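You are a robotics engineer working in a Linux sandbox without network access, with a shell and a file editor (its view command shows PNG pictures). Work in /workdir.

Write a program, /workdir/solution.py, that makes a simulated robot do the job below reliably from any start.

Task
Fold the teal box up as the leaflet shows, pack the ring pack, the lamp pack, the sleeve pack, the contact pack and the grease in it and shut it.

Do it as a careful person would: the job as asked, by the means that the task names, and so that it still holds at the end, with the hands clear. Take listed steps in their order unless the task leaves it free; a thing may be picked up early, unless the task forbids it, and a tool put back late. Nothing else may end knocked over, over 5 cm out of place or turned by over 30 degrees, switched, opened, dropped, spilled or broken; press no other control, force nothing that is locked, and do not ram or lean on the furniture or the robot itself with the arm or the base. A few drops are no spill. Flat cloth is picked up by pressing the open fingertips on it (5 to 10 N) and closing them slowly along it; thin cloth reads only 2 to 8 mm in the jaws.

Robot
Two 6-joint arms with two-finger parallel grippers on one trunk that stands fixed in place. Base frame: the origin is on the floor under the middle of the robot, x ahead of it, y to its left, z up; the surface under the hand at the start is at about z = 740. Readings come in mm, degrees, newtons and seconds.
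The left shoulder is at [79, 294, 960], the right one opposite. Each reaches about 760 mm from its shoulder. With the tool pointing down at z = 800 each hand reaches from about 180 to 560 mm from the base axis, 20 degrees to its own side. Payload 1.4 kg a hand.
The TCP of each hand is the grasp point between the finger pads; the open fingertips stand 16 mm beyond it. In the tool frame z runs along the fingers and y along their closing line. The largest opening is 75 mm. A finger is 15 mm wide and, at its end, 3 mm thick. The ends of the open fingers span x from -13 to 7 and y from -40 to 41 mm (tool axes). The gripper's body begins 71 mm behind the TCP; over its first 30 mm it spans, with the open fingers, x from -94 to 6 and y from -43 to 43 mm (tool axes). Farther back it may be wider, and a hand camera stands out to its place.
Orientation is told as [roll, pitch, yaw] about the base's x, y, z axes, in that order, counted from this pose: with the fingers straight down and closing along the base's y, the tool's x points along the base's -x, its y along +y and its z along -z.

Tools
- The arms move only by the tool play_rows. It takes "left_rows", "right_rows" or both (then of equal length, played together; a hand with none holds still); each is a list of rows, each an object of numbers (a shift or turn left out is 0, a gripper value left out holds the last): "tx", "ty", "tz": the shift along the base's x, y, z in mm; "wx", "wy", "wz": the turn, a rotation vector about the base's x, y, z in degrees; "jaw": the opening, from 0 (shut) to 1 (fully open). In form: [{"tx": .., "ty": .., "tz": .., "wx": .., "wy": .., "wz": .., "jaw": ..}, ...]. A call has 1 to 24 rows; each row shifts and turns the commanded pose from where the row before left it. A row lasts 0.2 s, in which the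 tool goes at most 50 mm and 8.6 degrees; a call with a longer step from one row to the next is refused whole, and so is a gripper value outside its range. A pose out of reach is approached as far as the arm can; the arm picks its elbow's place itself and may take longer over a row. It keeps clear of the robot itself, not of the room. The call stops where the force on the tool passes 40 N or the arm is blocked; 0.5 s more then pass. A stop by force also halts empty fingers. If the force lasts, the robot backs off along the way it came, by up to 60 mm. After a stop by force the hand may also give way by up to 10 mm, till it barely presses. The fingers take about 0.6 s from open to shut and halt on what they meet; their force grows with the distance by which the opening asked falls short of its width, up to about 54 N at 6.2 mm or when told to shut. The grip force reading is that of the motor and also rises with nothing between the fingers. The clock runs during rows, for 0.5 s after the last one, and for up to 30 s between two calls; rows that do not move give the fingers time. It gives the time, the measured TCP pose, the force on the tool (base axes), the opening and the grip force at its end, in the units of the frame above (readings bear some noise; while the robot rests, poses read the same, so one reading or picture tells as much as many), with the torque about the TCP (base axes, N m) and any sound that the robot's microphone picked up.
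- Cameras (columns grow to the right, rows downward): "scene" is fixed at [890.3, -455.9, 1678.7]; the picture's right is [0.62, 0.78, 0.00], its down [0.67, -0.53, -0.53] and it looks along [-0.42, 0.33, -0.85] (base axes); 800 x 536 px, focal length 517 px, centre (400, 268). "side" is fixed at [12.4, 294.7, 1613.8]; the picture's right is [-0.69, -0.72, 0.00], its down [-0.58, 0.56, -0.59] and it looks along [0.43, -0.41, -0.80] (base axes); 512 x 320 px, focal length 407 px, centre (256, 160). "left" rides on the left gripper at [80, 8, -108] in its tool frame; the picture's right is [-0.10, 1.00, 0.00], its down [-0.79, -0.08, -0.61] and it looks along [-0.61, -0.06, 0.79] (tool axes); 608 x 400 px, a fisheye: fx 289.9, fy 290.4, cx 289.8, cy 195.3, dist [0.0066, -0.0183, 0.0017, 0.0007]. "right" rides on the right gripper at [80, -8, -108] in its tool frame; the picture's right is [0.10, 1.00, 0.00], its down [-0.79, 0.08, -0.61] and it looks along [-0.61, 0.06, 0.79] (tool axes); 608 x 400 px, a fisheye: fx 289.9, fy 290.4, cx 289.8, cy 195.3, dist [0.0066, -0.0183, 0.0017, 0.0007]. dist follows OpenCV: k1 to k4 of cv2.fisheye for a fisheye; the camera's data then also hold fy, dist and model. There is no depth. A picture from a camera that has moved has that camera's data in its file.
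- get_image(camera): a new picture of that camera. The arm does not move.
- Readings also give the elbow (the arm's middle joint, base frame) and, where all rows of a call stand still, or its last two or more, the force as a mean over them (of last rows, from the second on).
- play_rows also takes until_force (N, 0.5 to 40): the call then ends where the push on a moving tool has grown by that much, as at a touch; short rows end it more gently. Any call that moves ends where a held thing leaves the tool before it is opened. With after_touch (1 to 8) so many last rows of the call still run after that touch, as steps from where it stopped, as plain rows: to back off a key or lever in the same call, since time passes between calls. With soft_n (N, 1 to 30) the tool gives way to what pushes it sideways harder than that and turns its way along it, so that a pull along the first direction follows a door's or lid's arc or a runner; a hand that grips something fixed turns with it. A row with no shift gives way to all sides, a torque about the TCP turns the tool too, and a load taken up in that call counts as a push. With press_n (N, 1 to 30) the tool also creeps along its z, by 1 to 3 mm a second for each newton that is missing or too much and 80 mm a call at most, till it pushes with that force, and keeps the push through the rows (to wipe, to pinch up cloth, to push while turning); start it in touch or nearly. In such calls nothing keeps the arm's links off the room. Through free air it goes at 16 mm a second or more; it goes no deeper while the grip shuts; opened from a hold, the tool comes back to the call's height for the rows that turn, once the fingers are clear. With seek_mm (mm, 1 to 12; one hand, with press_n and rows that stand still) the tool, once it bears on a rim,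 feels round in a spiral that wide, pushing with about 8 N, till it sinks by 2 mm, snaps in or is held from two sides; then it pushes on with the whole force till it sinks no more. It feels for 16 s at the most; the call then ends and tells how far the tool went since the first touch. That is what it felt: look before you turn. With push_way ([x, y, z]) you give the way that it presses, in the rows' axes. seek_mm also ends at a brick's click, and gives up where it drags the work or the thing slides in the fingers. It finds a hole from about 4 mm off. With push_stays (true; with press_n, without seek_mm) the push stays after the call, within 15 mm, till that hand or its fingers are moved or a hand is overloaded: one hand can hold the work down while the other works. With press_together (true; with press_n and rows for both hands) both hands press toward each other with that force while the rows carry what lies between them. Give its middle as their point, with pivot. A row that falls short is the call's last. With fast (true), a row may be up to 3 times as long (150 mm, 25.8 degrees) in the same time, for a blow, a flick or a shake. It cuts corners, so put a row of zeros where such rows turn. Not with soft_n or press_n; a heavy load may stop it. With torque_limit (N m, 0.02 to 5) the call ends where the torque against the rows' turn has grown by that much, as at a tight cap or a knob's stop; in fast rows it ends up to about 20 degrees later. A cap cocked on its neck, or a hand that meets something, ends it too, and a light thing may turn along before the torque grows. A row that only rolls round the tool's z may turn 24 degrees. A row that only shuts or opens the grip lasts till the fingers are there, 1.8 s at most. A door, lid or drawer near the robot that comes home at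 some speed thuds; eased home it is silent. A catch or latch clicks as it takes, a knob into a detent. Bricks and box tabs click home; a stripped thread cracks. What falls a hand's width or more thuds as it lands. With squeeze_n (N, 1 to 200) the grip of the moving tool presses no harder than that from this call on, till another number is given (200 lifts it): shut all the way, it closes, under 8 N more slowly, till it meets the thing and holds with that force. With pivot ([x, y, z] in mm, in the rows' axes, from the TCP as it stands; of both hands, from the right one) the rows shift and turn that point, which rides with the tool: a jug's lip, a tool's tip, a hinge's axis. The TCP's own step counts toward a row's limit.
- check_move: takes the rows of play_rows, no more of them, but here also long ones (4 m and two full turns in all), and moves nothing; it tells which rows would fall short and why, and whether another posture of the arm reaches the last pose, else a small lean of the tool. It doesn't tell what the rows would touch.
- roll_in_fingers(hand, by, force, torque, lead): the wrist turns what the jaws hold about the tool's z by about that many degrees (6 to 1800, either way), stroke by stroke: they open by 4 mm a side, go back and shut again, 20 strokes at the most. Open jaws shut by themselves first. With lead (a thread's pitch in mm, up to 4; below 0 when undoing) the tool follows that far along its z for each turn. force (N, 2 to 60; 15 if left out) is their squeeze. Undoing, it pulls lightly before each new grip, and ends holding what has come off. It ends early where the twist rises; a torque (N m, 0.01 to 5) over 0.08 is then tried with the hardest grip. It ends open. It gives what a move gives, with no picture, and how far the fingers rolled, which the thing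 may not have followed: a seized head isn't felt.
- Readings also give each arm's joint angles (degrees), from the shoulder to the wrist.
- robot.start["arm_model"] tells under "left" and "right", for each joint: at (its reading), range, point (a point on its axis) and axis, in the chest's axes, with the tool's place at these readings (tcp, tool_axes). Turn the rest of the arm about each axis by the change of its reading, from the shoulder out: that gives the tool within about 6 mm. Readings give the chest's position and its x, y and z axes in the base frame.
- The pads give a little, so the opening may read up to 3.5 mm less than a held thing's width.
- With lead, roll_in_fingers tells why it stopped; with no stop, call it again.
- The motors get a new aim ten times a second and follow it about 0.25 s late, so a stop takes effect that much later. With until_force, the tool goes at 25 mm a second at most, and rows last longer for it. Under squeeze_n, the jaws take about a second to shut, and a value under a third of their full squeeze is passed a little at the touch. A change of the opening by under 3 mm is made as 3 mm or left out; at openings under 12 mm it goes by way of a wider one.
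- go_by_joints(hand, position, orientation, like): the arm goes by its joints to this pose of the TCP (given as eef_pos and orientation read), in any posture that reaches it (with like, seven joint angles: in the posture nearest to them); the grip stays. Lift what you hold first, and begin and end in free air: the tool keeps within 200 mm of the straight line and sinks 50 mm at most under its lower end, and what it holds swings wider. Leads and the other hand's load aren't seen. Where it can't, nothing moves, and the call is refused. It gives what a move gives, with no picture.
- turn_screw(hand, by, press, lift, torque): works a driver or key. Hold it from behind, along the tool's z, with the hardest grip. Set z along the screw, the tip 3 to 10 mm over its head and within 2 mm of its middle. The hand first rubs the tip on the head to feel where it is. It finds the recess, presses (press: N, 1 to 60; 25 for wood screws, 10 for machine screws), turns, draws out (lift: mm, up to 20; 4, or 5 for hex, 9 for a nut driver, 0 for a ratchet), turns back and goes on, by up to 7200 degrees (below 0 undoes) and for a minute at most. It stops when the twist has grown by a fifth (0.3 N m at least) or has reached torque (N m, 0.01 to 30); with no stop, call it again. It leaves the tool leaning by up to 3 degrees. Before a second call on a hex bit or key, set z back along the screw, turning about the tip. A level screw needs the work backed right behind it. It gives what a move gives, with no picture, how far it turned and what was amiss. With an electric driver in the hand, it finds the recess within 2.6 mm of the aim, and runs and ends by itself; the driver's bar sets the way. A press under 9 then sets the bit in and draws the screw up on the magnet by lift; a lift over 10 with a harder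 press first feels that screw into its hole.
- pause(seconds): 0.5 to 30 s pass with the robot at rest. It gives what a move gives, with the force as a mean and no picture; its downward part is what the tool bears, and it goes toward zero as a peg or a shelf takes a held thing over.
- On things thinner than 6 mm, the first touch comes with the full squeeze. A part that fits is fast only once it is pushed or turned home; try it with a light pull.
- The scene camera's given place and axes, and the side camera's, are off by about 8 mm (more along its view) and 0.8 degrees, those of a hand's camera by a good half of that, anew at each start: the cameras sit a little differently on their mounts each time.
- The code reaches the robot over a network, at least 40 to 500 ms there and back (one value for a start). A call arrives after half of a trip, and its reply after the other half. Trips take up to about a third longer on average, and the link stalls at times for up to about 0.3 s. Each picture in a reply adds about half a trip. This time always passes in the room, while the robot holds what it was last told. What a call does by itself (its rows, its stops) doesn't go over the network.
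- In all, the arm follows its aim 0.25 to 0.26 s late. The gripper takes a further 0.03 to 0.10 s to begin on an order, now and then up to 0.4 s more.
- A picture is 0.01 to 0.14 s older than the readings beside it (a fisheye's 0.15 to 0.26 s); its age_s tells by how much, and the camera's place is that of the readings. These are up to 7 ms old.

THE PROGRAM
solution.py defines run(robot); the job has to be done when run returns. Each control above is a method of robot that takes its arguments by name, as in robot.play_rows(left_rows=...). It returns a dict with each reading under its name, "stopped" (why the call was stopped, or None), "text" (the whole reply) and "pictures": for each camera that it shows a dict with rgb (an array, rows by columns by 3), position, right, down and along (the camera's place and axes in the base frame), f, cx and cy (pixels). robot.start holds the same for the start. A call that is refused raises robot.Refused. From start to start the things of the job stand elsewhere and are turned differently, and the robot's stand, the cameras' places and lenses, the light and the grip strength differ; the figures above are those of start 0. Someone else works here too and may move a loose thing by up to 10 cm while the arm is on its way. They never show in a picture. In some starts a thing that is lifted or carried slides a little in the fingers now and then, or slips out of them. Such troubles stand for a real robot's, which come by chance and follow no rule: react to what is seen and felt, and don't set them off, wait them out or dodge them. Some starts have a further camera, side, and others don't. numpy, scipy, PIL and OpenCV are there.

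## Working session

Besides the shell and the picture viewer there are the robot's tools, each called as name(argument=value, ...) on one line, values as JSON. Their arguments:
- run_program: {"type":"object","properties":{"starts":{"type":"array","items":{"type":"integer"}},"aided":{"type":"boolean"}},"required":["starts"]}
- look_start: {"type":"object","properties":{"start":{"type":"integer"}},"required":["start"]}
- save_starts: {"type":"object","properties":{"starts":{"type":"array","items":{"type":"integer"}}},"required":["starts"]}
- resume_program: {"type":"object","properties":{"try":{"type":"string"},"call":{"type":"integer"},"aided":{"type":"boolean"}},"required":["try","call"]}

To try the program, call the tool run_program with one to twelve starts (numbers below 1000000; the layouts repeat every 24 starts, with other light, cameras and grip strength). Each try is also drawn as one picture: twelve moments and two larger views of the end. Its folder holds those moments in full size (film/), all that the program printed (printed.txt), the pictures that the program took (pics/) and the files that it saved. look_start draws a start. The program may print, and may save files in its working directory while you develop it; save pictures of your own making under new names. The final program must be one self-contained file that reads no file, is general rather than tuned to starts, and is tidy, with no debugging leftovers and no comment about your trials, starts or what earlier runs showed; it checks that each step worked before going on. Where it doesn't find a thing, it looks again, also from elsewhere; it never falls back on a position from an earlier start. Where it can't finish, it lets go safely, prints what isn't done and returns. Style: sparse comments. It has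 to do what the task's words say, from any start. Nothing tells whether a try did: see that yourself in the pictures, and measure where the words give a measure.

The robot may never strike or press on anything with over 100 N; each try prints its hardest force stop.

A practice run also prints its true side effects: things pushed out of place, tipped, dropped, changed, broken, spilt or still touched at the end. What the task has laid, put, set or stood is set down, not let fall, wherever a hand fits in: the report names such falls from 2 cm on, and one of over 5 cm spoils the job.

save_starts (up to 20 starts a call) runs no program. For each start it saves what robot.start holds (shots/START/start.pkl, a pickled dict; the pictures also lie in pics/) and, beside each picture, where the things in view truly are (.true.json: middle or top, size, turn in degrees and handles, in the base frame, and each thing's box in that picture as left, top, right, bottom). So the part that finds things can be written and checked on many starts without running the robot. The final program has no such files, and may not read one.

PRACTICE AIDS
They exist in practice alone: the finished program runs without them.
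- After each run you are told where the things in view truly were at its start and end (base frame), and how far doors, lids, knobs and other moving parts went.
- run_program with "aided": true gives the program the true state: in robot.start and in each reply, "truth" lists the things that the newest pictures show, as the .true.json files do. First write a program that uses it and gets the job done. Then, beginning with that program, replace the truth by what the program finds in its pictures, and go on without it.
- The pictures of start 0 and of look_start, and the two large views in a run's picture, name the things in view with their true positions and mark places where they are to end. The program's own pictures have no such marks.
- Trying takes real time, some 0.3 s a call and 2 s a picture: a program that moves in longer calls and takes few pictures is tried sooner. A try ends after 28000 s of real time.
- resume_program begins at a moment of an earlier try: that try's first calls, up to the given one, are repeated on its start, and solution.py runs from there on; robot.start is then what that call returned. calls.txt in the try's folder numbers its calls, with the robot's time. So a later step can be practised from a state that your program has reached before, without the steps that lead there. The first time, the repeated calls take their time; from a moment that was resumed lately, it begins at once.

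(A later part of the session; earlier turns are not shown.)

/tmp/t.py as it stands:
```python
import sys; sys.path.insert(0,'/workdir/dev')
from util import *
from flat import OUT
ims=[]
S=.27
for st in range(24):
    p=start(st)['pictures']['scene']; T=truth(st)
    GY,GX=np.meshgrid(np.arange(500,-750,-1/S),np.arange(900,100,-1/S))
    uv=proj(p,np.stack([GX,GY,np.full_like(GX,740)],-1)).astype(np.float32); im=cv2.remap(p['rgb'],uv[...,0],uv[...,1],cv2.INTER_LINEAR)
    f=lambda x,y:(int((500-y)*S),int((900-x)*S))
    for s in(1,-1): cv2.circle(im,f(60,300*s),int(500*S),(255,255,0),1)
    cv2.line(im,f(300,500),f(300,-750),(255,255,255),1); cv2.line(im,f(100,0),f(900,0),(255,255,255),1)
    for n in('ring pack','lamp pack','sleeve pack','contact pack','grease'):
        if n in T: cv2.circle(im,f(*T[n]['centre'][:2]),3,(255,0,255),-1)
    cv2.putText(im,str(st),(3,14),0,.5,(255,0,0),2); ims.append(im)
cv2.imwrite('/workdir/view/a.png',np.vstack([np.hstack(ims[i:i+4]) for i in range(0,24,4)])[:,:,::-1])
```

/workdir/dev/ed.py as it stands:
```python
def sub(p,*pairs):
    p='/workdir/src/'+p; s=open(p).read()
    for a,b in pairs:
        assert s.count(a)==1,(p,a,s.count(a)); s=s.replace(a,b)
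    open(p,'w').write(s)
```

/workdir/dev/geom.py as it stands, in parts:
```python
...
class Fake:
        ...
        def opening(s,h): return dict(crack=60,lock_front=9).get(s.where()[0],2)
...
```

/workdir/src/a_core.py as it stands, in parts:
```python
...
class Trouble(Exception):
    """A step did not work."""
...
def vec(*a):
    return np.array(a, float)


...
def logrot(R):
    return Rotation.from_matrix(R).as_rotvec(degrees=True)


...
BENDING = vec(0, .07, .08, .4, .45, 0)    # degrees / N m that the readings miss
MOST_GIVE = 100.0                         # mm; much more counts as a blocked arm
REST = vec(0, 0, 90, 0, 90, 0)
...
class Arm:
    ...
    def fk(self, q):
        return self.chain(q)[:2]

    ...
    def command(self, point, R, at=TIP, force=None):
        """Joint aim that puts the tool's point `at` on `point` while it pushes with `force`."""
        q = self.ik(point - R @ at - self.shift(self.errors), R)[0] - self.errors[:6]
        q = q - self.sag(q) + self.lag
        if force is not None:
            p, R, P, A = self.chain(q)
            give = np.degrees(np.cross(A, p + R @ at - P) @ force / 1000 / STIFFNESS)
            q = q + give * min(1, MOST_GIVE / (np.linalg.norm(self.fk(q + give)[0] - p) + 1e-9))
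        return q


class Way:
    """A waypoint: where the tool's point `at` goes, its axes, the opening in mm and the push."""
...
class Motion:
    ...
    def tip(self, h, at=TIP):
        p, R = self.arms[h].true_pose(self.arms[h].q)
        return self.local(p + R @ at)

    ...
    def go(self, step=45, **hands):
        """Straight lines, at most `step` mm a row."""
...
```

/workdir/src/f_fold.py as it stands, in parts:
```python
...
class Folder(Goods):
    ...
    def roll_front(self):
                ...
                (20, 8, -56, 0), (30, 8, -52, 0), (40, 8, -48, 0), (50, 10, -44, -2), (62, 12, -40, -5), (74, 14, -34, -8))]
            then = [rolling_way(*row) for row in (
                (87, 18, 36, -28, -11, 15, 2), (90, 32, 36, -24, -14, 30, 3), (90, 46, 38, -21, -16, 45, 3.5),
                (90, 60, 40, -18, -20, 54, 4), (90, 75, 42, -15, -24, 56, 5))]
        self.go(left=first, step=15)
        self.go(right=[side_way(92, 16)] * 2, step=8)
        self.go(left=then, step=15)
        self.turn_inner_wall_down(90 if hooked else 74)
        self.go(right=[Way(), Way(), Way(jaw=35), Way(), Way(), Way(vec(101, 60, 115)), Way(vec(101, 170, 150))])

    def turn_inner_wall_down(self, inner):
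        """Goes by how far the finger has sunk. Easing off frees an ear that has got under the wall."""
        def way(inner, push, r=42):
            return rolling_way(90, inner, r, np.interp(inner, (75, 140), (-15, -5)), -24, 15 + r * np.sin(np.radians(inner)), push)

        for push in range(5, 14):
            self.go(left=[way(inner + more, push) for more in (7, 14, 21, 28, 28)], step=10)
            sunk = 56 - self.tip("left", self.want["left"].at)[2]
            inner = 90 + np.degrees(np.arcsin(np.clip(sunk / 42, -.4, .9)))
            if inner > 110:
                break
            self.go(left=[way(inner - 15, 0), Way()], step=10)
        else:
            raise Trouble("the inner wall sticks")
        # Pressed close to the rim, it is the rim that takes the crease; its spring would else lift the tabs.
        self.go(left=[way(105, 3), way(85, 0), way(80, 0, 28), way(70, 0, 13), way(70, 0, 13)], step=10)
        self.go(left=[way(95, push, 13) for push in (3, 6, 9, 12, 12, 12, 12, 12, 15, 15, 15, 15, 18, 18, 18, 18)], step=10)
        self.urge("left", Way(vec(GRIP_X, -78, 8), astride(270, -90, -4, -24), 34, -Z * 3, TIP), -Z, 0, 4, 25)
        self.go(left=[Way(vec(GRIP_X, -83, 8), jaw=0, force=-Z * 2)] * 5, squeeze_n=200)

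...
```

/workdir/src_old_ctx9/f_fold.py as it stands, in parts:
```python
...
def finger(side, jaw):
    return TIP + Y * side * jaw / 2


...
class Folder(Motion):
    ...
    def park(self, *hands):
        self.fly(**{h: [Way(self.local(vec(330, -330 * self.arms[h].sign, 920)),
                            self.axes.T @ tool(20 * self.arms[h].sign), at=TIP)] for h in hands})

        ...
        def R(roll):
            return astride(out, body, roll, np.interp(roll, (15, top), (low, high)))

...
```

```bash
cd /workdir; cat src/f_fold.py | tail -n +301; cat src/g_job.py; cat dev/build.py; cat dev/sum.sh
```

```text
    def leave_wall(self):
        self.go(left=[Way(jaw=40)] * 3 + [Way(self.tip("left") + Z * 85)])
        del self.holding["left"]

    def slide(self, grip, x, y, yaw):
        shift, spin = self.offset(x, y, yaw)
        n = int(np.linalg.norm(shift) / 25 + abs(spin) / 5) + 2
        ways = [Way(turn(Z, spin * k) @ grip.point + shift * k + Z * 3, turn(Z, spin * k) @ grip.R, at=TIP)
                for k in np.linspace(0, 1, n)[1:]]
        self.go(left=ways + [Way(ways[-1].point - Z * 3)], step=25)
        self.put(x, y, yaw)

    def move_tray(self, x, y, yaw):
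        """Slides the tray by its front wall and keeps hold of it."""
        for _ in range(3):
            shift, spin = self.offset(x, y, yaw)
            if np.linalg.norm(shift) < 14 and abs(spin) < 5:
                break
            grip = self.take_wall()
            self.slide(grip, x, y, yaw)
            if np.linalg.norm(grip.R[:, 2] - wall_way(25, -12).R[:, 2]) > .1:
                self.leave_wall()
            self.look("right", 0, 170, 12)
        return self.take_wall()

    def bend(self, name, place, first, last, pitch, most):
        """With the tray tipped so that the lid is in the air, the right hand turns one of its flaps up."""
        grip = self.move_tray(*place)
        O, out = crease(name)

        def face(angle, r=22, sag=0):
            u = turn(heading(out - 90), angle) @ heading(out)
            return Way(O + u * r - Z * sag, astride(out, 90, angle - 90, pitch), at=TIP)

        def attitude(k):
            return vec(*first) * (1 - k) + vec(*last) * k

        self.go(left=[tipped(grip, *attitude(0) * k) for k in (.25, .5, .75, 1)], step=20)
        start = Way(tipped(face(0, 30, 8), *first).point, tipped(face(38), *first).R, at=TIP)
        self.fly(right=[backed(start, 60, 64)])
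        self.go(right=[backed(start, 30, 64), start], step=20)
        self.go(right=[Way(jaw=0)] * 2 + [tipped(face(38, sag=8), *first)] * 4, squeeze_n=200)
        self.expect(name, 30, 30)
        if self.opening("right") > 1.2:
            shares, rest = np.linspace(0, 1, (most - 38) // 7 + 1)[1:], .56 * most
            self.go(right=[tipped(face(38 + (most - 38) * k, sag=8 * (1 - k)), *attitude(k)) for k in shares],
                    left=[tipped(grip, *attitude(k)) for k in shares])
            self.go(right=[tipped(face(a), *last) for a in np.linspace(most, rest, 10)[1:]] + [Way(jaw=30)] * 3
                    + [tipped(face(rest, 67), *last)])
            self.go(right=[Way(self.tip("right") + Z * 40)])
            self.go(left=[tipped(grip, *attitude(1) * k) for k in (.6, .3, 0)], step=20)
            self.expect(name, rest, 25)
        else:
            self.go(right=[Way(jaw=50)] * 2 + [backed(start, 70, 50)])
            self.go(left=[tipped(grip, *attitude(0) * k) for k in (.75, .5, .25, 0)], step=20)
        self.look("right", O[0] * .6, min(O[1], 260), 10)

    def set_back_ears(self):
        """With the sides locked, the back ears can be swept far enough to stay clear of the back wall."""
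        self.move_tray(*CREASING)
        self.go(left=[Way(force=-Z * 10)])
        for s in (-1, 1):
            self.sweep("right", s, 1, 45, 174)
            self.expect(END[s] + " back ear", 92, 6)
        self.go(left=[Way()])

    def set_wings(self):
        self.move_tray(*CREASING)
        self.park("right")
        self.leave_wall()
        p = vec(45, 25, 3)
        a = self.radial("left", p)[0]
        tilt, = self.easiest("left", lambda tilt: [Way(p + Z * up, tool(a, tilt, a), at=TIP) for up in (0, 95)],
                             lambda tilt: tilt / 2, range(6, 31, 4))
        self.hold("left", p, 28, tool(a, tilt, a))
        for s in (-1, 1):
            name = END[s] + " wing"
            if self.angles[name] <= 84:
                self.look("right", 0, 240, 6)
                self.lay(name, -5, 9, 12)
                self.expect(name, 85, 25)
        self.park("right")
        self.look("left", 40, 130, 8)

    def slip_under_lid(self, y, z):
        p, u = vec(62, y, z), heading(195)
        self.fly(right=[Way(p - u * 65 + Z * 120, astride(15, 90, -52, 0), 0, at=TIP)])
        self.go(right=[Way(p - u * 65 + Z * 8), Way(p)], step=20)
        return p

    def raise_back(self):
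        grip = self.move_tray(*PACKING)
        self.go(left=[tipped(grip, 0, nose) for nose in (4, 8, 12, 16, 19)], step=15)
        p = self.slip_under_lid(220, 16)
        self.go(left=[tipped(grip, 0, nose) for nose in (14, 8, 4, 0)] + [Way(force=-Z * 6)], right=[Way(p + Z * 25)], step=10)
        self.expect("back", 35, 25)
        self.expect("lid", 3, 8)
        self.go(right=[lid_way(back, back / 7, 52, 75, 55) for back in (25, 40, 55, 70, 82)]
                + [lid_way(90, 20, 52, 75, 55, force=-Y * 1.5)] + [Way(force=-Y * 1.5)] * 16, step=20)
        self.go(right=[lid_way(back, lid, 52, 100, 55, 22) for back, lid in ((75, 10), (55, 5), (42, 0))] + [Way(vec(150, 270, 150))],
                left=[Way()], step=20)
        self.park("right")
        self.leave_wall()
        self.look("left", 0, 20, 8)

    def shut(self):
        """The left hand stops the tray, then tucks the flap in while the right brings the lid down."""
        self.look("left", 0, -40)
        nail = vec(-6, 0, 16)
        self.fly(left=[Way(vec(10, -125, 120), tool(90, 52, 90), 70, at=nail)])
        self.go(left=[Way(vec(10, -110, 46)), Way(vec(10, -88, 46))], step=15)
        self.slip_under_lid(230, 25)
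        self.expect("back", 60, 30)
        self.expect("lid", 50, 35)
        self.go(right=[lid_way(back, back / 7, 52, along, x) for back, along, x in ((28, 100, 55), (42, 105, 55), (56, 115, 45), (70, 125, 35))], step=20)
        self.go(right=[lid_way(82, 12, 50, 130, 25), lid_way(88, 24, 46, 130, 15)], left=[Way(force=Y)], step=20)
        self.go(right=[lid_way(88, 36, 42, 125, 12, 3), lid_way(88, 48, 38, 115, 12, 3)], step=15)
        self.go(left=[Way(vec(10, -130, 50)), Way(vec(10, -125, 76), tool(90, 40, 90))], step=20)
        self.go(right=[lid_way(90, 58, 36, 105, 12, 2, -Z)], step=10)
        extra = self.urge("right", lid_way(90, 66, 34, 95, 12, 2, -Z * 1.5), -Z, 0, 2)
        self.go(left=[Way(vec(10, -90, 77))], step=10)
        self.urge("left", Way(vec(10, -68, 77), force=Y * 2), Y, 0, 2)
        self.urge("right", lid_way(90, 79, 32, 95, 12, 2, -Z * 2.5), -Z, extra, 2)
        self.go(left=[Way(vec(10, -100, 80)), Way(vec(10, -140, 100))], step=15)
        self.go(right=[lid_way(90, 90, 30, 95, 12, 1.5, -Z * 7)], step=8)
        self.go(right=[Way(force=-Z * 12)] * 20, step=10)
        self.go(right=[Way(), Way(self.tip("right") + Z * 10), Way(self.tip("right") + Z * 110)], step=15)
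        self.park("right")
        for name in ("back", "lid", "flap", "near wing", "far wing"):
            self.expect(name, 90, 20 if name in ("back", "lid") else 5)
        self.look("left", 0, 0, 10)
# ---------------------------------------------------------------- the job

class Job(Folder):
    def let_go(self):
        """Opens whatever grips, draws the hands back along their fingers and takes them away."""
        self.holding.clear()
        for h in HANDS:
            with contextlib.suppress(Trouble):
                self.relax(h)
                self.go(**{h: [Way(), Way()]}, step=15)
                self.relax(h)
                jaw = 75 if self.opening(h) > 1 else None
                clear = backed(Way(self.tip(h), self.axes.T @ self.want[h].R, at=TIP), 35, jaw)
                away = [clear, Way(clear.point + Z * max(110 - clear.point[2], 0))] if self.tip(h)[2] < 110 else []
                self.go(**{h: [Way(jaw=jaw)] * 4 + away}, step=20, squeeze_n=200)
        for h in HANDS:
            with contextlib.suppress(Trouble, self.robot.Refused):
                self.park(h)
                self.restate(h)

    def persist(self, what, step, done=None, tries=3):
        """Repeats a step till it shows as done. Without a check, getting through it is enough."""
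        self.doing = what
        for _ in range(tries):
            try:
                step()
                if done is None or done():
                    return
            except Trouble as trouble:
                print(f"{what}: {trouble}")
                self.let_go()
                self.look("left", 0, -60, 20)
                self.look("right", 0, 140, 0)
                if done and done():
                    return
        raise Trouble("it failed every time")

    def stands(self, name, least):
        return lambda: self.angles[name] > least

    def fold_tray(self):
        for s in END:
            self.persist(f"raising the {END[s]} side", lambda: self.twist(s), self.stands(END[s] + " side", 42), 4)
        for s in END:
            self.persist(f"creasing the {END[s]} side", lambda: self.set_side(s), self.stands(END[s] + " side", 72))
        for t, ear in ((1, " back ear"), (-1, " front ear")):
            for s in (-1, 1):
                self.persist(f"folding the {END[s]}{ear}", lambda: self.fold_ear(s, t), self.stands(END[s] + ear, 35))
        self.persist("rolling the front wall over", self.lock_front, lambda: self.clicks > 0)

    def fold_lid(self):
        for name, *how in (("near wing", (421, -135, 193), (-19, 12), (11, 1), 0, 125),
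                           ("flap", (437, -31, 164), (0, 20), (0, 2), 3, 134),
                           ("far wing", (460, -43, 141), (45, 0), (2, 7), 14, 135)):
            self.persist(f"bending the {name}", lambda: self.bend(name, *how), self.stands(name, 48))
        self.persist("creasing the back ears", self.set_back_ears)
        self.persist("creasing the wings", self.set_wings, lambda: min(self.angles["near wing"], self.angles["far wing"]) > 84)
        self.persist("raising the back wall", self.raise_back, self.stands("back", 15))

    def work(self):
        self.doing = "finding the things"
        self.survey()
        self.persist("clearing the table", self.clear_bench)
        self.fold_tray()
        self.fold_lid()
        for name in GOODS:
            self.persist(f"packing the {name}", lambda: self.pack(name), tries=2)
        self.persist("shutting the lid", self.shut, lambda: self.angles["back"] + self.angles["lid"] > 172)
        self.park(*HANDS)


def run(robot):
    job = Job(robot)
    try:
        job.work()
    except (Trouble, robot.Refused) as trouble:
        with contextlib.suppress(robot.Refused):
            job.let_go()
        print(f"Not done: {job.doing} ({trouble}), and all that comes after it.")
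"""dev: exec the src parts into one namespace and add logging"""
import glob,os,re,sys,pickle,time,inspect
def source(parts=None):
    return '\n\n'.join(open(f).read() for f in sorted(glob.glob('/workdir/src/[a-z]_*.py')) if parts is None or os.path.basename(f)[0] in parts)
TN={'right front ear':('RFe','near front ear'),'left front ear':('LFe','far front ear'),'right back ear':('RBe','near back ear'),'left back ear':('LBe','far back ear'),'right side':('R','near side'),'left side':('L','far side'),'front wall':('F','front'),'wall top':('T','rim'),'inner wall':('I','inner'),'back wall':('B','back'),'lid':('Lid','lid'),'right lid wing':('Rw','near wing'),'left lid wing':('Lw','far wing'),'lid flap':('Flap','flap')}
SH={v[1]:v[0] for v in TN.values()}
SKIP=('play','go','fly','call','urge','shut_jaws','pinch','view','<lambda>','<genexpr>','<listcomp>')
def logged(Base,ns,HELP=False,RESUME=None,UNTIL=None):
    import numpy as np
    np.set_printoptions(precision=1,suppress=True,linewidth=200)
    wrap=ns['wrap']; BOX=ns['BOX']
    class G(Base):
        def __init__(s,robot):
            sys.stdout=open('out.txt','w',buffering=1); s.no=int(re.search(r'start(\d+)',os.getcwd()).group(1)); s.T={}; s.n=0; s.pics=[]; s.seen=[]; s.states={}; s.old={}; s.stepno=0; s.t0=time.time(); s.npic=0; s.skip=0
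            if RESUME:
                run,s.skip=RESUME; s.robot=robot
                d=pickle.loads(pickle.load(open(glob.glob(f'/workdir/runs/{run}_*/states.pkl')[0] if len(run)==3 else f'/workdir/runs/{run}/states.pkl','rb'))[s.skip])
                s.want={h:ns['Way']() for h in ns['HANDS']}; s.arms={h:ns['Arm'](h) for h in ns['HANDS']}
                for h,w in d.pop('want').items(): s.want[h].__dict__.update(w)
                for h,m in d.pop('arms').items(): s.arms[h].__dict__.update(m)
                s.__dict__.update(d); s.stepno=0
            else: super().__init__(robot)
        def survey(s):
            if not s.skip:
                super().survey()
                print('edge',s.edge,'goods',{n[:2]:s.gerr(n) for n in s.goods}); pickle.dump((s.bare,s.tall,s.goods,s.edge),open('map.pkl','wb')); s.save()
        def gerr(s,n):
            if n not in s.T: return s.goods[n].round()
            t=s.T[n]; return np.r_[s.goods[n][:2]-t['centre'][:2],wrap(2*(s.goods[n][2]-t['yaw']))/2*(n!='grease')].round().astype(int)
        def find(s,name,views,*a,**k):
            r=super().find(name,views,*a,**k)
            if len(views)==1: print('  find',name,(s.goods[name].round(),s.gerr(name)) if r else 'NONE')
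            return r
        def persist(s,what,*a,**k):
            s.stepno+=1
            if s.stepno<s.skip: return
            s.states[s.stepno]=pickle.dumps(dict({k:v for k,v in s.__dict__.items() if k not in('robot','pics','states','read','want','arms','skip','t0','npic')},want={h:w.__dict__ for h,w in s.want.items()},arms={h:m.__dict__ for h,m in s.arms.items()},read={k:v for k,v in s.read.items() if k!='pictures'}))
            s.save()
            if UNTIL and (s.stepno>=UNTIL if isinstance(UNTIL,int) else UNTIL in what) or os.path.exists('stop'): raise StopIteration
            print(f"== {s.stepno} {what} after #{s.n} real {(time.time()-s.t0)/60:.0f}")
            return super().persist(what,*a,**k)
        def take(s,r):
            if 'truth' in r: s.seen=[t['name'] for t in r['truth']]
            for t in r.get('truth',[]): s.T[t['name']]=t
            return super().take(r)
        def true_angles(s): return {TN[n[9:]][1]:t['now'] for n,t in s.T.items() if n[9:] in TN and 'now' in t and n in s.seen}
        def fit(s,view,rough=False):
            pre=pickle.dumps((s.state,s.cov,s.angles,s.doubt)); s.quality=(0,0)
            ok=super().fit(view,rough); b=s.T.get('teal box'); A=s.true_angles()
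            s.pics.append(dict(pic={k:v for k,v in view.picture.items() if k!='rgb'},png=ns['cv2'].imencode('.png',view.picture['rgb'])[1],hand=view.hand,q=getattr(view,'q',None),pre=pre,rough=rough,n=s.n,box=b and (*b['centre'][:2],b['yaw']),A=A,T={n:s.T[n] for n in ns['GOODS'] if n in s.T}))
            o=f"  fit {view.hand} {'ok' if ok else 'BAD'} {s.quality[0]}/{s.quality[1]}"
            if b:
                e=np.r_[s.state[BOX][:2]-b['centre'][:2],wrap(s.state[32]-b['yaw'])]; bad={n:a for n,a in A.items() if abs(s.angles[n]-a)>7}
                o+=f" e{e} "+' '.join(f"{SH[n]}:{s.angles[n]:.0f}/{a:.0f}" for n,a in bad.items())
                if HELP and s.stepno:
                    if not ok or np.hypot(*e[:2])>7 or abs(e[2])>2.5:
                        o+=' HELPED'; s.state,s.cov,_,_=pickle.loads(pre); s.cov[30:,:]=0; s.cov[:,30:]=0; s.cov[BOX,BOX]=np.diag([9,9,1.]); s.put(*b['centre'][:2],b['yaw']); ok=True
                        for h,m in s.arms.items(): m.errors=s.state[ns['SLOT'][h]].copy()
                    s.angles.update(bad)
            else: o+=f" {s.state[BOX]} "+' '.join(f"{SH[n]}:{a:.0f}" for n,a in s.angles.items() if n!='base' and abs(a-s.old.get(n,0))>5); s.old.update(s.angles)
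            print(re.sub(r' +',' ',o).replace('[ ','[')); return ok
        def call(s,name,**a):
            if os.path.exists('halt'): raise StopIteration
            r=super().call(name,**a); s.n+=1
            if name=='get_image': return r
            r['text']=re.sub(r'stops so far.*','',r['text'])
            ex=[l[:110] for l in r['text'].split('\n') if l and not re.match(r'(time|left_|right_|chest|left joints|right joints|stopped|taken)',l)]
            hs=[h for h in s.arms if h+'_rows' in a]
            f=sys._getframe(1)
            while f.f_code.co_name in SKIP: f=f.f_back
            o=f"#{s.n} {f.f_code.co_name} t={s.read['time']:.0f} {'STOP '+r['stopped'][:70] if r.get('stopped') else ''} {ex or ''}"
            for h in hs:
                w=s.want[h]; t=s.tip(h,w.at); o+=f" {h[0]}{t.round().astype(int)} e{(t-s.local(w.point)).round().astype(int)} F{(s.read[h+'_ft_force']@s.axes).round().astype(int)} o{s.read[h+'_opening']:.0f}/{s.read[h+'_finger_force']:.0f}"
            b=s.T.get('teal box')
            if b:
                d=f"{b['centre'][0]:.0f},{b['centre'][1]:.0f},{b['yaw']%360:.0f}"+(f" t{b['tilt']} z{b['centre'][2]:.0f}" if b['tilt'] or b['centre'][2]>742 else '')
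                o+=' | '+(d if d!=s.old.get('box') else '')+' '; s.old['box']=d
                now={SH[n]:round(v) for n,v in s.true_angles().items()}
                now.update({n[:2]:'{:.0f},{:.0f},{:.0f}'.format(*s.T[n]['centre'])+(f"t{s.T[n]['tilt']}" if s.T[n]['tilt'] else '') for n in ns['GOODS'] if n in s.T})
                o+=' '.join(f"{k}={v}" for k,v in now.items() if v!=s.old.get(k,0)); s.old.update(now)
            print(re.sub(r' +',' ',o).replace('[ ','['),flush=True)
            return r
        def save(s): pickle.dump(s.pics,open('pics.pkl','wb')); pickle.dump(s.states,open('states.pkl','wb'))
        def work(s):
            try: super().work(); print('DONE real',(time.time()-s.t0)/60)
            except StopIteration: print('HALTED')
            except ns['Trouble']: raise
            except Exception: import traceback; traceback.print_exc(file=sys.stdout)
            finally: s.save()
    return G
def make(**k):
    """writes a dev solution.py: frozen source + logging"""
    open('/workdir/solution.py','w').write(source()+f"\n\nimport sys; sys.path.insert(0,'/workdir/dev'); import build; Job=build.logged(Job,globals(),**{k!r})\n")
if __name__=='__main__':
    if sys.argv[1:]==['final']: open('/workdir/solution.py','w').write(source())
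    else: make(**eval('dict('+','.join(sys.argv[1:])+')'))
#!/bin/bash
# usage: sum.sh NNN  -> steps, troubles, bad fits
for d in /workdir/runs/$1_*; do echo "--- $(basename $d)"; grep -h "^==\|^[a-zA-Z]\|BAD\|HELPED\|STOP\|leant\|heard\|Error" $d/out.txt | grep -v "^edge" | sed 's/^== \([0-9]*\) .* after #\([0-9]*\).*/[\1@\2]/' | cut -c1-${2:-130} | tr '\n' ' '; echo; done
```

```bash
cd /workdir; nproc; free -g | head -2; cat dev/ed.py; tail -n 60 runs/073_start32/out.txt | cut -c1-220
```

```text
2
               total        used        free      shared  buff/cache   available
Mem:               3           0           3           0           0           3
def sub(p,*pairs):
    p='/workdir/src/'+p; s=open(p).read()
    for a,b in pairs:
        assert s.count(a)==1,(p,a,s.count(a)); s=s.replace(a,b)
    open(p,'w').write(s)
#207 park t=399 r[114 76 189] e[1 1 -1] F[1 -1 -2] o75/0 | 
#208 restate t=400 | 
#209 look t=403 l[57 -152 177] e[-1 -1 2] F[2 -2 0] o75/0 | 
 fit left ok 220/9 e[-3.8 2.7 0.9] RBe:52/62 R:90/82 RFe:72/80 T:40/17 I:59/10 LFe:82/68
#211 look t=405 r[68 116 175] e[0 -1 0] F[-1 1 1] o75/0 | 
 fit right ok 219/5 e[-1.1 -0.2 0.8] RFe:72/80
#213 bring t=407 l[67 -171 95] e[-3 -1 2] F[-1 1 1] o0/39 r[-47 131 94] e[3 1 1] F[2 0 -1] o0/38 | 
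#214 bring t=411 l[72 -217 99] e[1 1 -4] F[-5 6 0] o0/39 r[-70 72 100] e[2 1 -3] F[1 1 -2] o0/39 | 437,-216,192 B=-1 RFe=70 Lid=4 F=38 T=28 I=17 L=65
#215 look t=413 r[67 137 175] e[-1 -1 0] F[-1 0 0] o0/39 | R=77 LFe=63
 fit right ok 212/3 e[3.1 -2.5 0.2] T:-9/28 I:54/17
#217 look t=415 l[36 -179 175] e[1 3 0] F[4 -6 -2] o0/40 | 
 fit left ok 174/7 e[2.6 -3.1 0.4] 
#219 bring t=417 l[70 -174 87] e[0 -4 -6] F[-1 4 0] o0/40 r[-48 130 91] e[2 0 -2] F[8 -1 -1] o0/38 | 
#220 bring t=420 l[58 -204 103] e[3 0 0] F[1 -1 -3] o0/40 r[-39 106 101] e[1 1 -2] F[0 0 -1] o0/38 | 434,-209,192 B=0 Lid=5 F=41
#221 look t=422 r[67 136 176] e[-1 -2 1] F[-2 1 1] o0/38 | R=75
 fit right ok 203/4 e[2.9 -2.2 0.1] 
#223 look t=424 l[38 -182 177] e[2 0 2] F[2 -2 -3] o0/39 | 
 fit left ok 168/1 e[2.8 -3.1 0.3] T:19/28 I:24/17
#225 look t=426 r[110 32 176] e[-1 -1 1] F[-2 0 0] o0/39 | 
 fit right ok 207/3 e[2.9 -1.6 0.6] 
#227 roll_front t=429 l[31 -250 106] e[1 0 -4] F[-1 1 -2] o74/0 r[122 61 98] e[1 1 1] F[-3 0 -1] o45/0 | 
#228 roll_front t=430 l[31 -241 47] e[1 -1 2] F[-1 0 1] o74/0 r[107 35 31] e[-1 0 2] F[-1 1 2] o45/0 | 
#229 roll_front t=432 r[106 35 31] e[-1 0 2] F[-2 0 0] o2/55 | 435,-209,192 R=77 RFe=72
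#230 roll_front t=435 l[29 -136 13] e[-1 -1 3] F[2 -4 2] o74/0 | RFe=84 F=71 T=33 LFe=80
#231 roll_front t=437 l[30 -136 15] e[0 -3 -5] F[0 0 -1] o74/0 r[111 36 28] e[3 1 -1] F[1 -1 13] o2/55 | R=78 F=70
#232 roll_front t=439 l[29 -96 39] e[-1 3 1] F[2 -8 2] o74/1 | RFe=86 F=76 T=28 LFe=83
#233 roll_front t=441 r[102 36 29] e[1 1 -1] F[1 1 14] o2/55 | R=91 RFe=89
#234 roll_front t=443 l[29 -90 41] e[-1 -2 1] F[3 -12 1] o56/1 | 435,-211,192 R=92 F=84 T=20 I=15 LFe=88
#235 turn_inner_wall_down t=445 l[31 -75 18] e[1 -32 -18] F[-1 0 3] o52/0 | RFe=88 F=40 T=52 I=30 LFe=64
#236 turn_inner_wall_down t=448 l[34 -77 52] e[4 -9 -10] F[-4 9 -2] o28/0 | RFe=89 F=69 T=22 I=14 LFe=79
#237 turn_inner_wall_down t=454 l[37 -109 15] e[7 -42 -39] F[-1 0 8] o29/5 | RFe=88 F=27 T=42 I=18 LFe=64
#238 turn_inner_wall_down t=454 l[37 -109 15] e[7 -42 -39] F[-2 1 7] o29/5 | 
#239 turn_inner_wall_down t=457 l[37 -119 15] e[7 -41 7] F[5 -17 10] o34/3 | F=26 T=44 I=23
#240 turn_inner_wall_down t=457 l[38 -119 15] e[8 -41 15] F[1 -7 12] o34/3 | 
#241 turn_inner_wall_down t=458 l[38 -119 15] e[8 -41 22] F[1 -6 13] o34/3 | T=45 I=22
#242 turn_inner_wall_down t=459 l[38 -119 14] e[8 -41 29] F[4 -14 16] o34/3 | T=46
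#243 turn_inner_wall_down t=461 l[34 -89 47] e[4 -6 39] F[1 -1 14] o2/55 | 435,-212,191 RFe=90 F=85 T=4 I=-1 LFe=87 L=63
#244 roll_front t=464 ['right hand out of reach, approached as far as the arm can: row 10 (row 10: joint 6 at its end (1 is at the sho'] r[102 151 145] e[1 -19 -5] F[3 -2 -1] o35/0 | R=89 RFe=89 F=86 T=3
rolling the front wall over: a pose was out of reach
#245 let_go t=465 l[34 -89 49] e[0 -1 2] F[-1 0 -1] o2/55 | R=88 F=84 I=0
#246 let_go t=468 l[48 -94 103] e[0 -2 -7] F[0 -1 -1] o74/0 | 438,-226,192 R=84 RFe=82 F=47 T=18 I=10 LFe=65
#247 let_go t=468 r[99 152 147] e[-2 1 1] F[-1 0 0] o35/0 | 
#248 let_go t=470 r[98 153 147] e[-1 1 1] F[0 -1 -1] o75/0 | 
#249 park t=473 l[-11 -521 189] e[-5 1 -1] F[-2 1 2] o74/0 | Lid=4
#250 restate t=474 | 
#251 park t=477 r[123 67 190] e[-1 3 0] F[-3 1 1] o75/0 | 
#252 restate t=477 | 
#253 look t=480 l[48 -157 174] e[1 -1 -1] F[2 -5 -1] o74/0 | 
 fit left ok 186/16 e[1.5 0.6 0.1] RBe:51/62 RFe:56/82 T:-1/18 I:89/10 LFe:53/65
#255 look t=482 r[67 113 176] e[0 -2 1] F[2 -2 -1] o75/0 | 
 fit right ok 200/1 e[1.6 -1.3 0. ] 
#257 let_go t=484 l[48 -174 174] e[0 0 0] F[1 0 1] o74/0 | 
#258 let_go t=485 l[48 -174 174] e[1 0 0] F[-3 3 2] o74/0 | 
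#259 let_go t=486 r[66 110 176] e[0 -1 0] F[1 0 -1] o75/0 | 
#260 let_go t=488 r[66 110 176] e[0 0 0] F[0 0 -1] o75/0 | 
#261 park t=490 l[-3 -537 190] e[-1 1 0] F[-4 2 0] o74/0 | 
#262 restate t=491 | 
#263 park t=492 r[122 49 189] e[-1 1 -1] F[3 0 -2] o75/0 | 
#264 restate t=493 | 
Not done: rolling the front wall over (it failed every time), and all that comes after it.
```

```bash
cd /workdir; grep -n "turn_inner\|lock_front\|==" runs/072_start32/out.txt | cut -c1-200; for d in runs/068_*; do echo $d; grep "^==" $d/out.txt | tail -1; done
```

```text
1:== 10 rolling the front wall over after #149 real 0
14:#162 turn_inner_wall_down t=310 l[31 -45 57] e[1 -5 13] F[2 -4 8] o56/0 | T=66 I=28 LFe=112 L=86
15:#163 turn_inner_wall_down t=312 l[29 -45 55] e[-1 -2 21] F[0 -1 9] o50/1 | T=68 I=29 L=88
16:#164 turn_inner_wall_down t=314 l[30 -40 66] e[0 -1 -1] F[-1 2 0] o56/0 | F=89 T=56 I=32 LFe=91 L=86
17:#165 turn_inner_wall_down t=316 l[30 -56 30] e[0 -12 -3] F[0 0 4] o50/1 | F=87 T=72 I=65 LFe=89 L=87
18:#166 turn_inner_wall_down t=318 l[29 -73 14] e[-1 -14 -4] F[-2 8 2] o35/2 | F=89 T=74 I=92 LFe=90 L=88
19:#167 turn_inner_wall_down t=320 l[34 -71 5] e[4 3 -3] F[5 -10 3] o42/0 | F=88 T=67 I=77 LFe=89 L=87
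20:#168 turn_inner_wall_down t=321 l[32 -77 6] e[2 2 -2] F[-2 4 1] o24/4 | F=89 I=95 LFe=90 L=88
21:#169 turn_inner_wall_down t=322 l[32 -84 6] e[2 -1 -2] F[-4 6 2] o9/55 | 429,-210,187 F=90 T=70 I=110
25:#173 lock_front t=331 l[34 -86 8] e[4 -3 0] F[0 3 0] o9/10 | 394,-85,204 t1 z744 T=69
26:#174 lock_front t=333 l[40 -82 26] e[-2 1 3] F[3 -2 2] o9/11 | 400,-89,205 t7 z753 
27:#175 lock_front t=336 l[-68 -85 67] e[3 -2 -8] F[0 0 14] o9/10 | 397,-87,204 t1 z744 B=0 T=70
28:#176 lock_front t=338 ['heard: click, click'] l[-68 -86 64] e[3 -2 -11] F[1 -1 22] o9/10 | 397,-87,204 R=91 T=80 I=100 L=89
29:#177 lock_front t=342 l[32 -84 105] e[2 -1 -5] F[3 -4 -2] o75/0 | 396,-86,204 T=79
32:== 11 bending the near wing after #179 real 5
51:== 12 bending the flap after #197 real 8
65:== 13 bending the far wing after #210 real 12
79:== 14 creasing the back ears after #223 real 14
91:== 15 creasing the far wing after #234 real 17
106:== 16 creasing the near wing after #248 real 19
126:== 17 raising the back wall after #267 real 22
runs/068_start0
== 10 rolling the front wall over after #182 real 22
runs/068_start17
== 10 rolling the front wall over after #209 real 22
runs/068_start32
== 10 rolling the front wall over after #149 real 17
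runs/068_start9
== 10 rolling the front wall over after #137 real 15
```

```bash
cd /workdir/dev; cat > /tmp/e1.py <<'E'
from ed import sub
sub('a_core.py',("""MOST_GIVE = 100.0                         # mm; much more counts as a blocked arm""","""MOST_GIVE = 100.0, 16.0                   # mm, degrees; much more counts as a blocked arm"""),
("""            q = q + give * min(1, MOST_GIVE / (np.linalg.norm(self.fk(q + give)[0] - p) + 1e-9))""",
"""            p1, R1 = self.fk(q + give)
            q = q + give / max(1, np.linalg.norm(p1 - p) / MOST_GIVE[0], np.linalg.norm(logrot(R1 @ R.T)) / MOST_GIVE[1])"""))
sub('f_fold.py',("""for push in (3, 6, 9, 12, 12, 12, 12, 12, 15, 15, 15, 15, 18, 18, 18, 18)], step=10)""","""for push in (3, 6, 9) + (12,) * 16], step=10)"""),
("""        self.go(right=[Way(), Way(), Way(jaw=35), Way(), Way(), Way(vec(101, 60, 115)), Way(vec(101, 170, 150))])""",
"""        self.go(right=[Way(), Way(), Way(jaw=35), Way(), Way(), Way(vec(101, 60, 115))])
        self.park("right")"""),
("""            sunk = 56 - self.tip("left", self.want["left"].at)[2]
""","""            if self.tip("left", finger(1, self.opening("left")))[1] < -112:
                raise Trouble("the front wall fell back")
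            sunk = 56 - self.tip("left", self.want["left"].at)[2]
"""))
E
PYTHONPATH=. python3 /tmp/e1.py
python3 - <<'E'
import re
p='/workdir/dev/build.py'; s=open(p).read()
s=s.replace("RESUME=None,UNTIL=None):","RESUME=None,UNTIL=None,LIMIT=150):").replace("if os.path.exists('halt'): raise","if os.path.exists('halt') or time.time()-s.t0>LIMIT*60: raise")
open(p,'w').write(s)
E
cat t.py; grep -n "#16[0-9]" ../runs/072_start32/out.txt | cut -c1-200 | head -4
```

```text
import build,geom,time,sys,pickle
exec(geom.src()); np.set_printoptions(precision=1,suppress=True)
G=geom.checked(Job,globals())
def new(cal='cal80'):
    g=G()
    for h,x in pickle.load(open(f'/workdir/dev/cache/{cal}.pkl','rb')).items(): g.arms[h].errors=x; g.state[SLOT[h]]=x; g.resync(h)
    g.doing=''; return g
if __name__=='__main__':
    for cal in sys.argv[1:] or ['cal80']:
        print(cal); g=new(cal); g.put(500,-250,170); t=time.time()
        g.fold_tray(); print(g.robot.t); g.fold_lid(); g.persist('shut',g.shut); print(g.robot.t,time.time()-t)
12:#160 roll_front t=306 r[106 34 29] e[5 -1 0] F[0 0 15] o2/55 | R=92 RFe=89
13:#161 roll_front t=308 l[32 -45 70] e[2 -5 2] F[6 -10 6] o56/0 | RFe=90 F=90 T=61 I=14 LFe=111 L=79
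14:#162 turn_inner_wall_down t=310 l[31 -45 57] e[1 -5 13] F[2 -4 8] o56/0 | T=66 I=28 LFe=112 L=86
15:#163 turn_inner_wall_down t=312 l[29 -45 55] e[-1 -2 21] F[0 -1 9] o50/1 | T=68 I=29 L=88
```

```bash
cd /workdir/dev; sed -i 's/\[1\] < -112:/[1] < -119:/' ../src/f_fold.py; timeout 550 python3 t.py cal80 2>&1 | tail -30 | cut -c1-170
```

```text
cal80
  raising the near side/bring:1121 body 6 ltable
  raising the far side/crack:1155 body 1 rtable
  folding the far front ear/hold:720 body 3 rRBe
  rolling the front wall over/rise:728 body 2 rRBe
  rolling the front wall over/turn_inner_wall_down:1295 body 4 lI
  rolling the front wall over/turn_inner_wall_down:1307 body 1 lI
  rolling the front wall over/turn_inner_wall_down:1307 body 3 lI
  rolling the front wall over/turn_inner_wall_down:1308 body 0 lI
  rolling the front wall over/turn_inner_wall_down:1309 body 2 lI
  rolling the front wall over/slide:1358 body 2 lI
  rolling the front wall over/lock_front:1320 body 2 lI
  rolling the front wall over/lock_front:1321 body 1 lI
  rolling the front wall over/lock_front:1324 body 1 lI
  rolling the front wall over/lock_front:1324 body -16 ltable
  rolling the front wall over/lock_front:1324 body -34 ltable
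  rolling the front wall over/lock_front:1324 body -34 ltable
  rolling the front wall over/lock_front:1325 body -34 ltable
  rolling the front wall over/lock_front:1326 room 2l-j4 body -4 ltable
310.5
  creasing the back ears/sweep:1239 body 3 rRw
  creasing the back ears/sweep:1241 body 4 rRw
  creasing the wings/hold:720 body 1 lR
  creasing the wings/rise:728 body 1 lRFe
568.1 4.9754860401153564
```

```bash
cd /workdir; python3 dev/build.py HELP=True LIMIT=95
```

```text
(no output)
```

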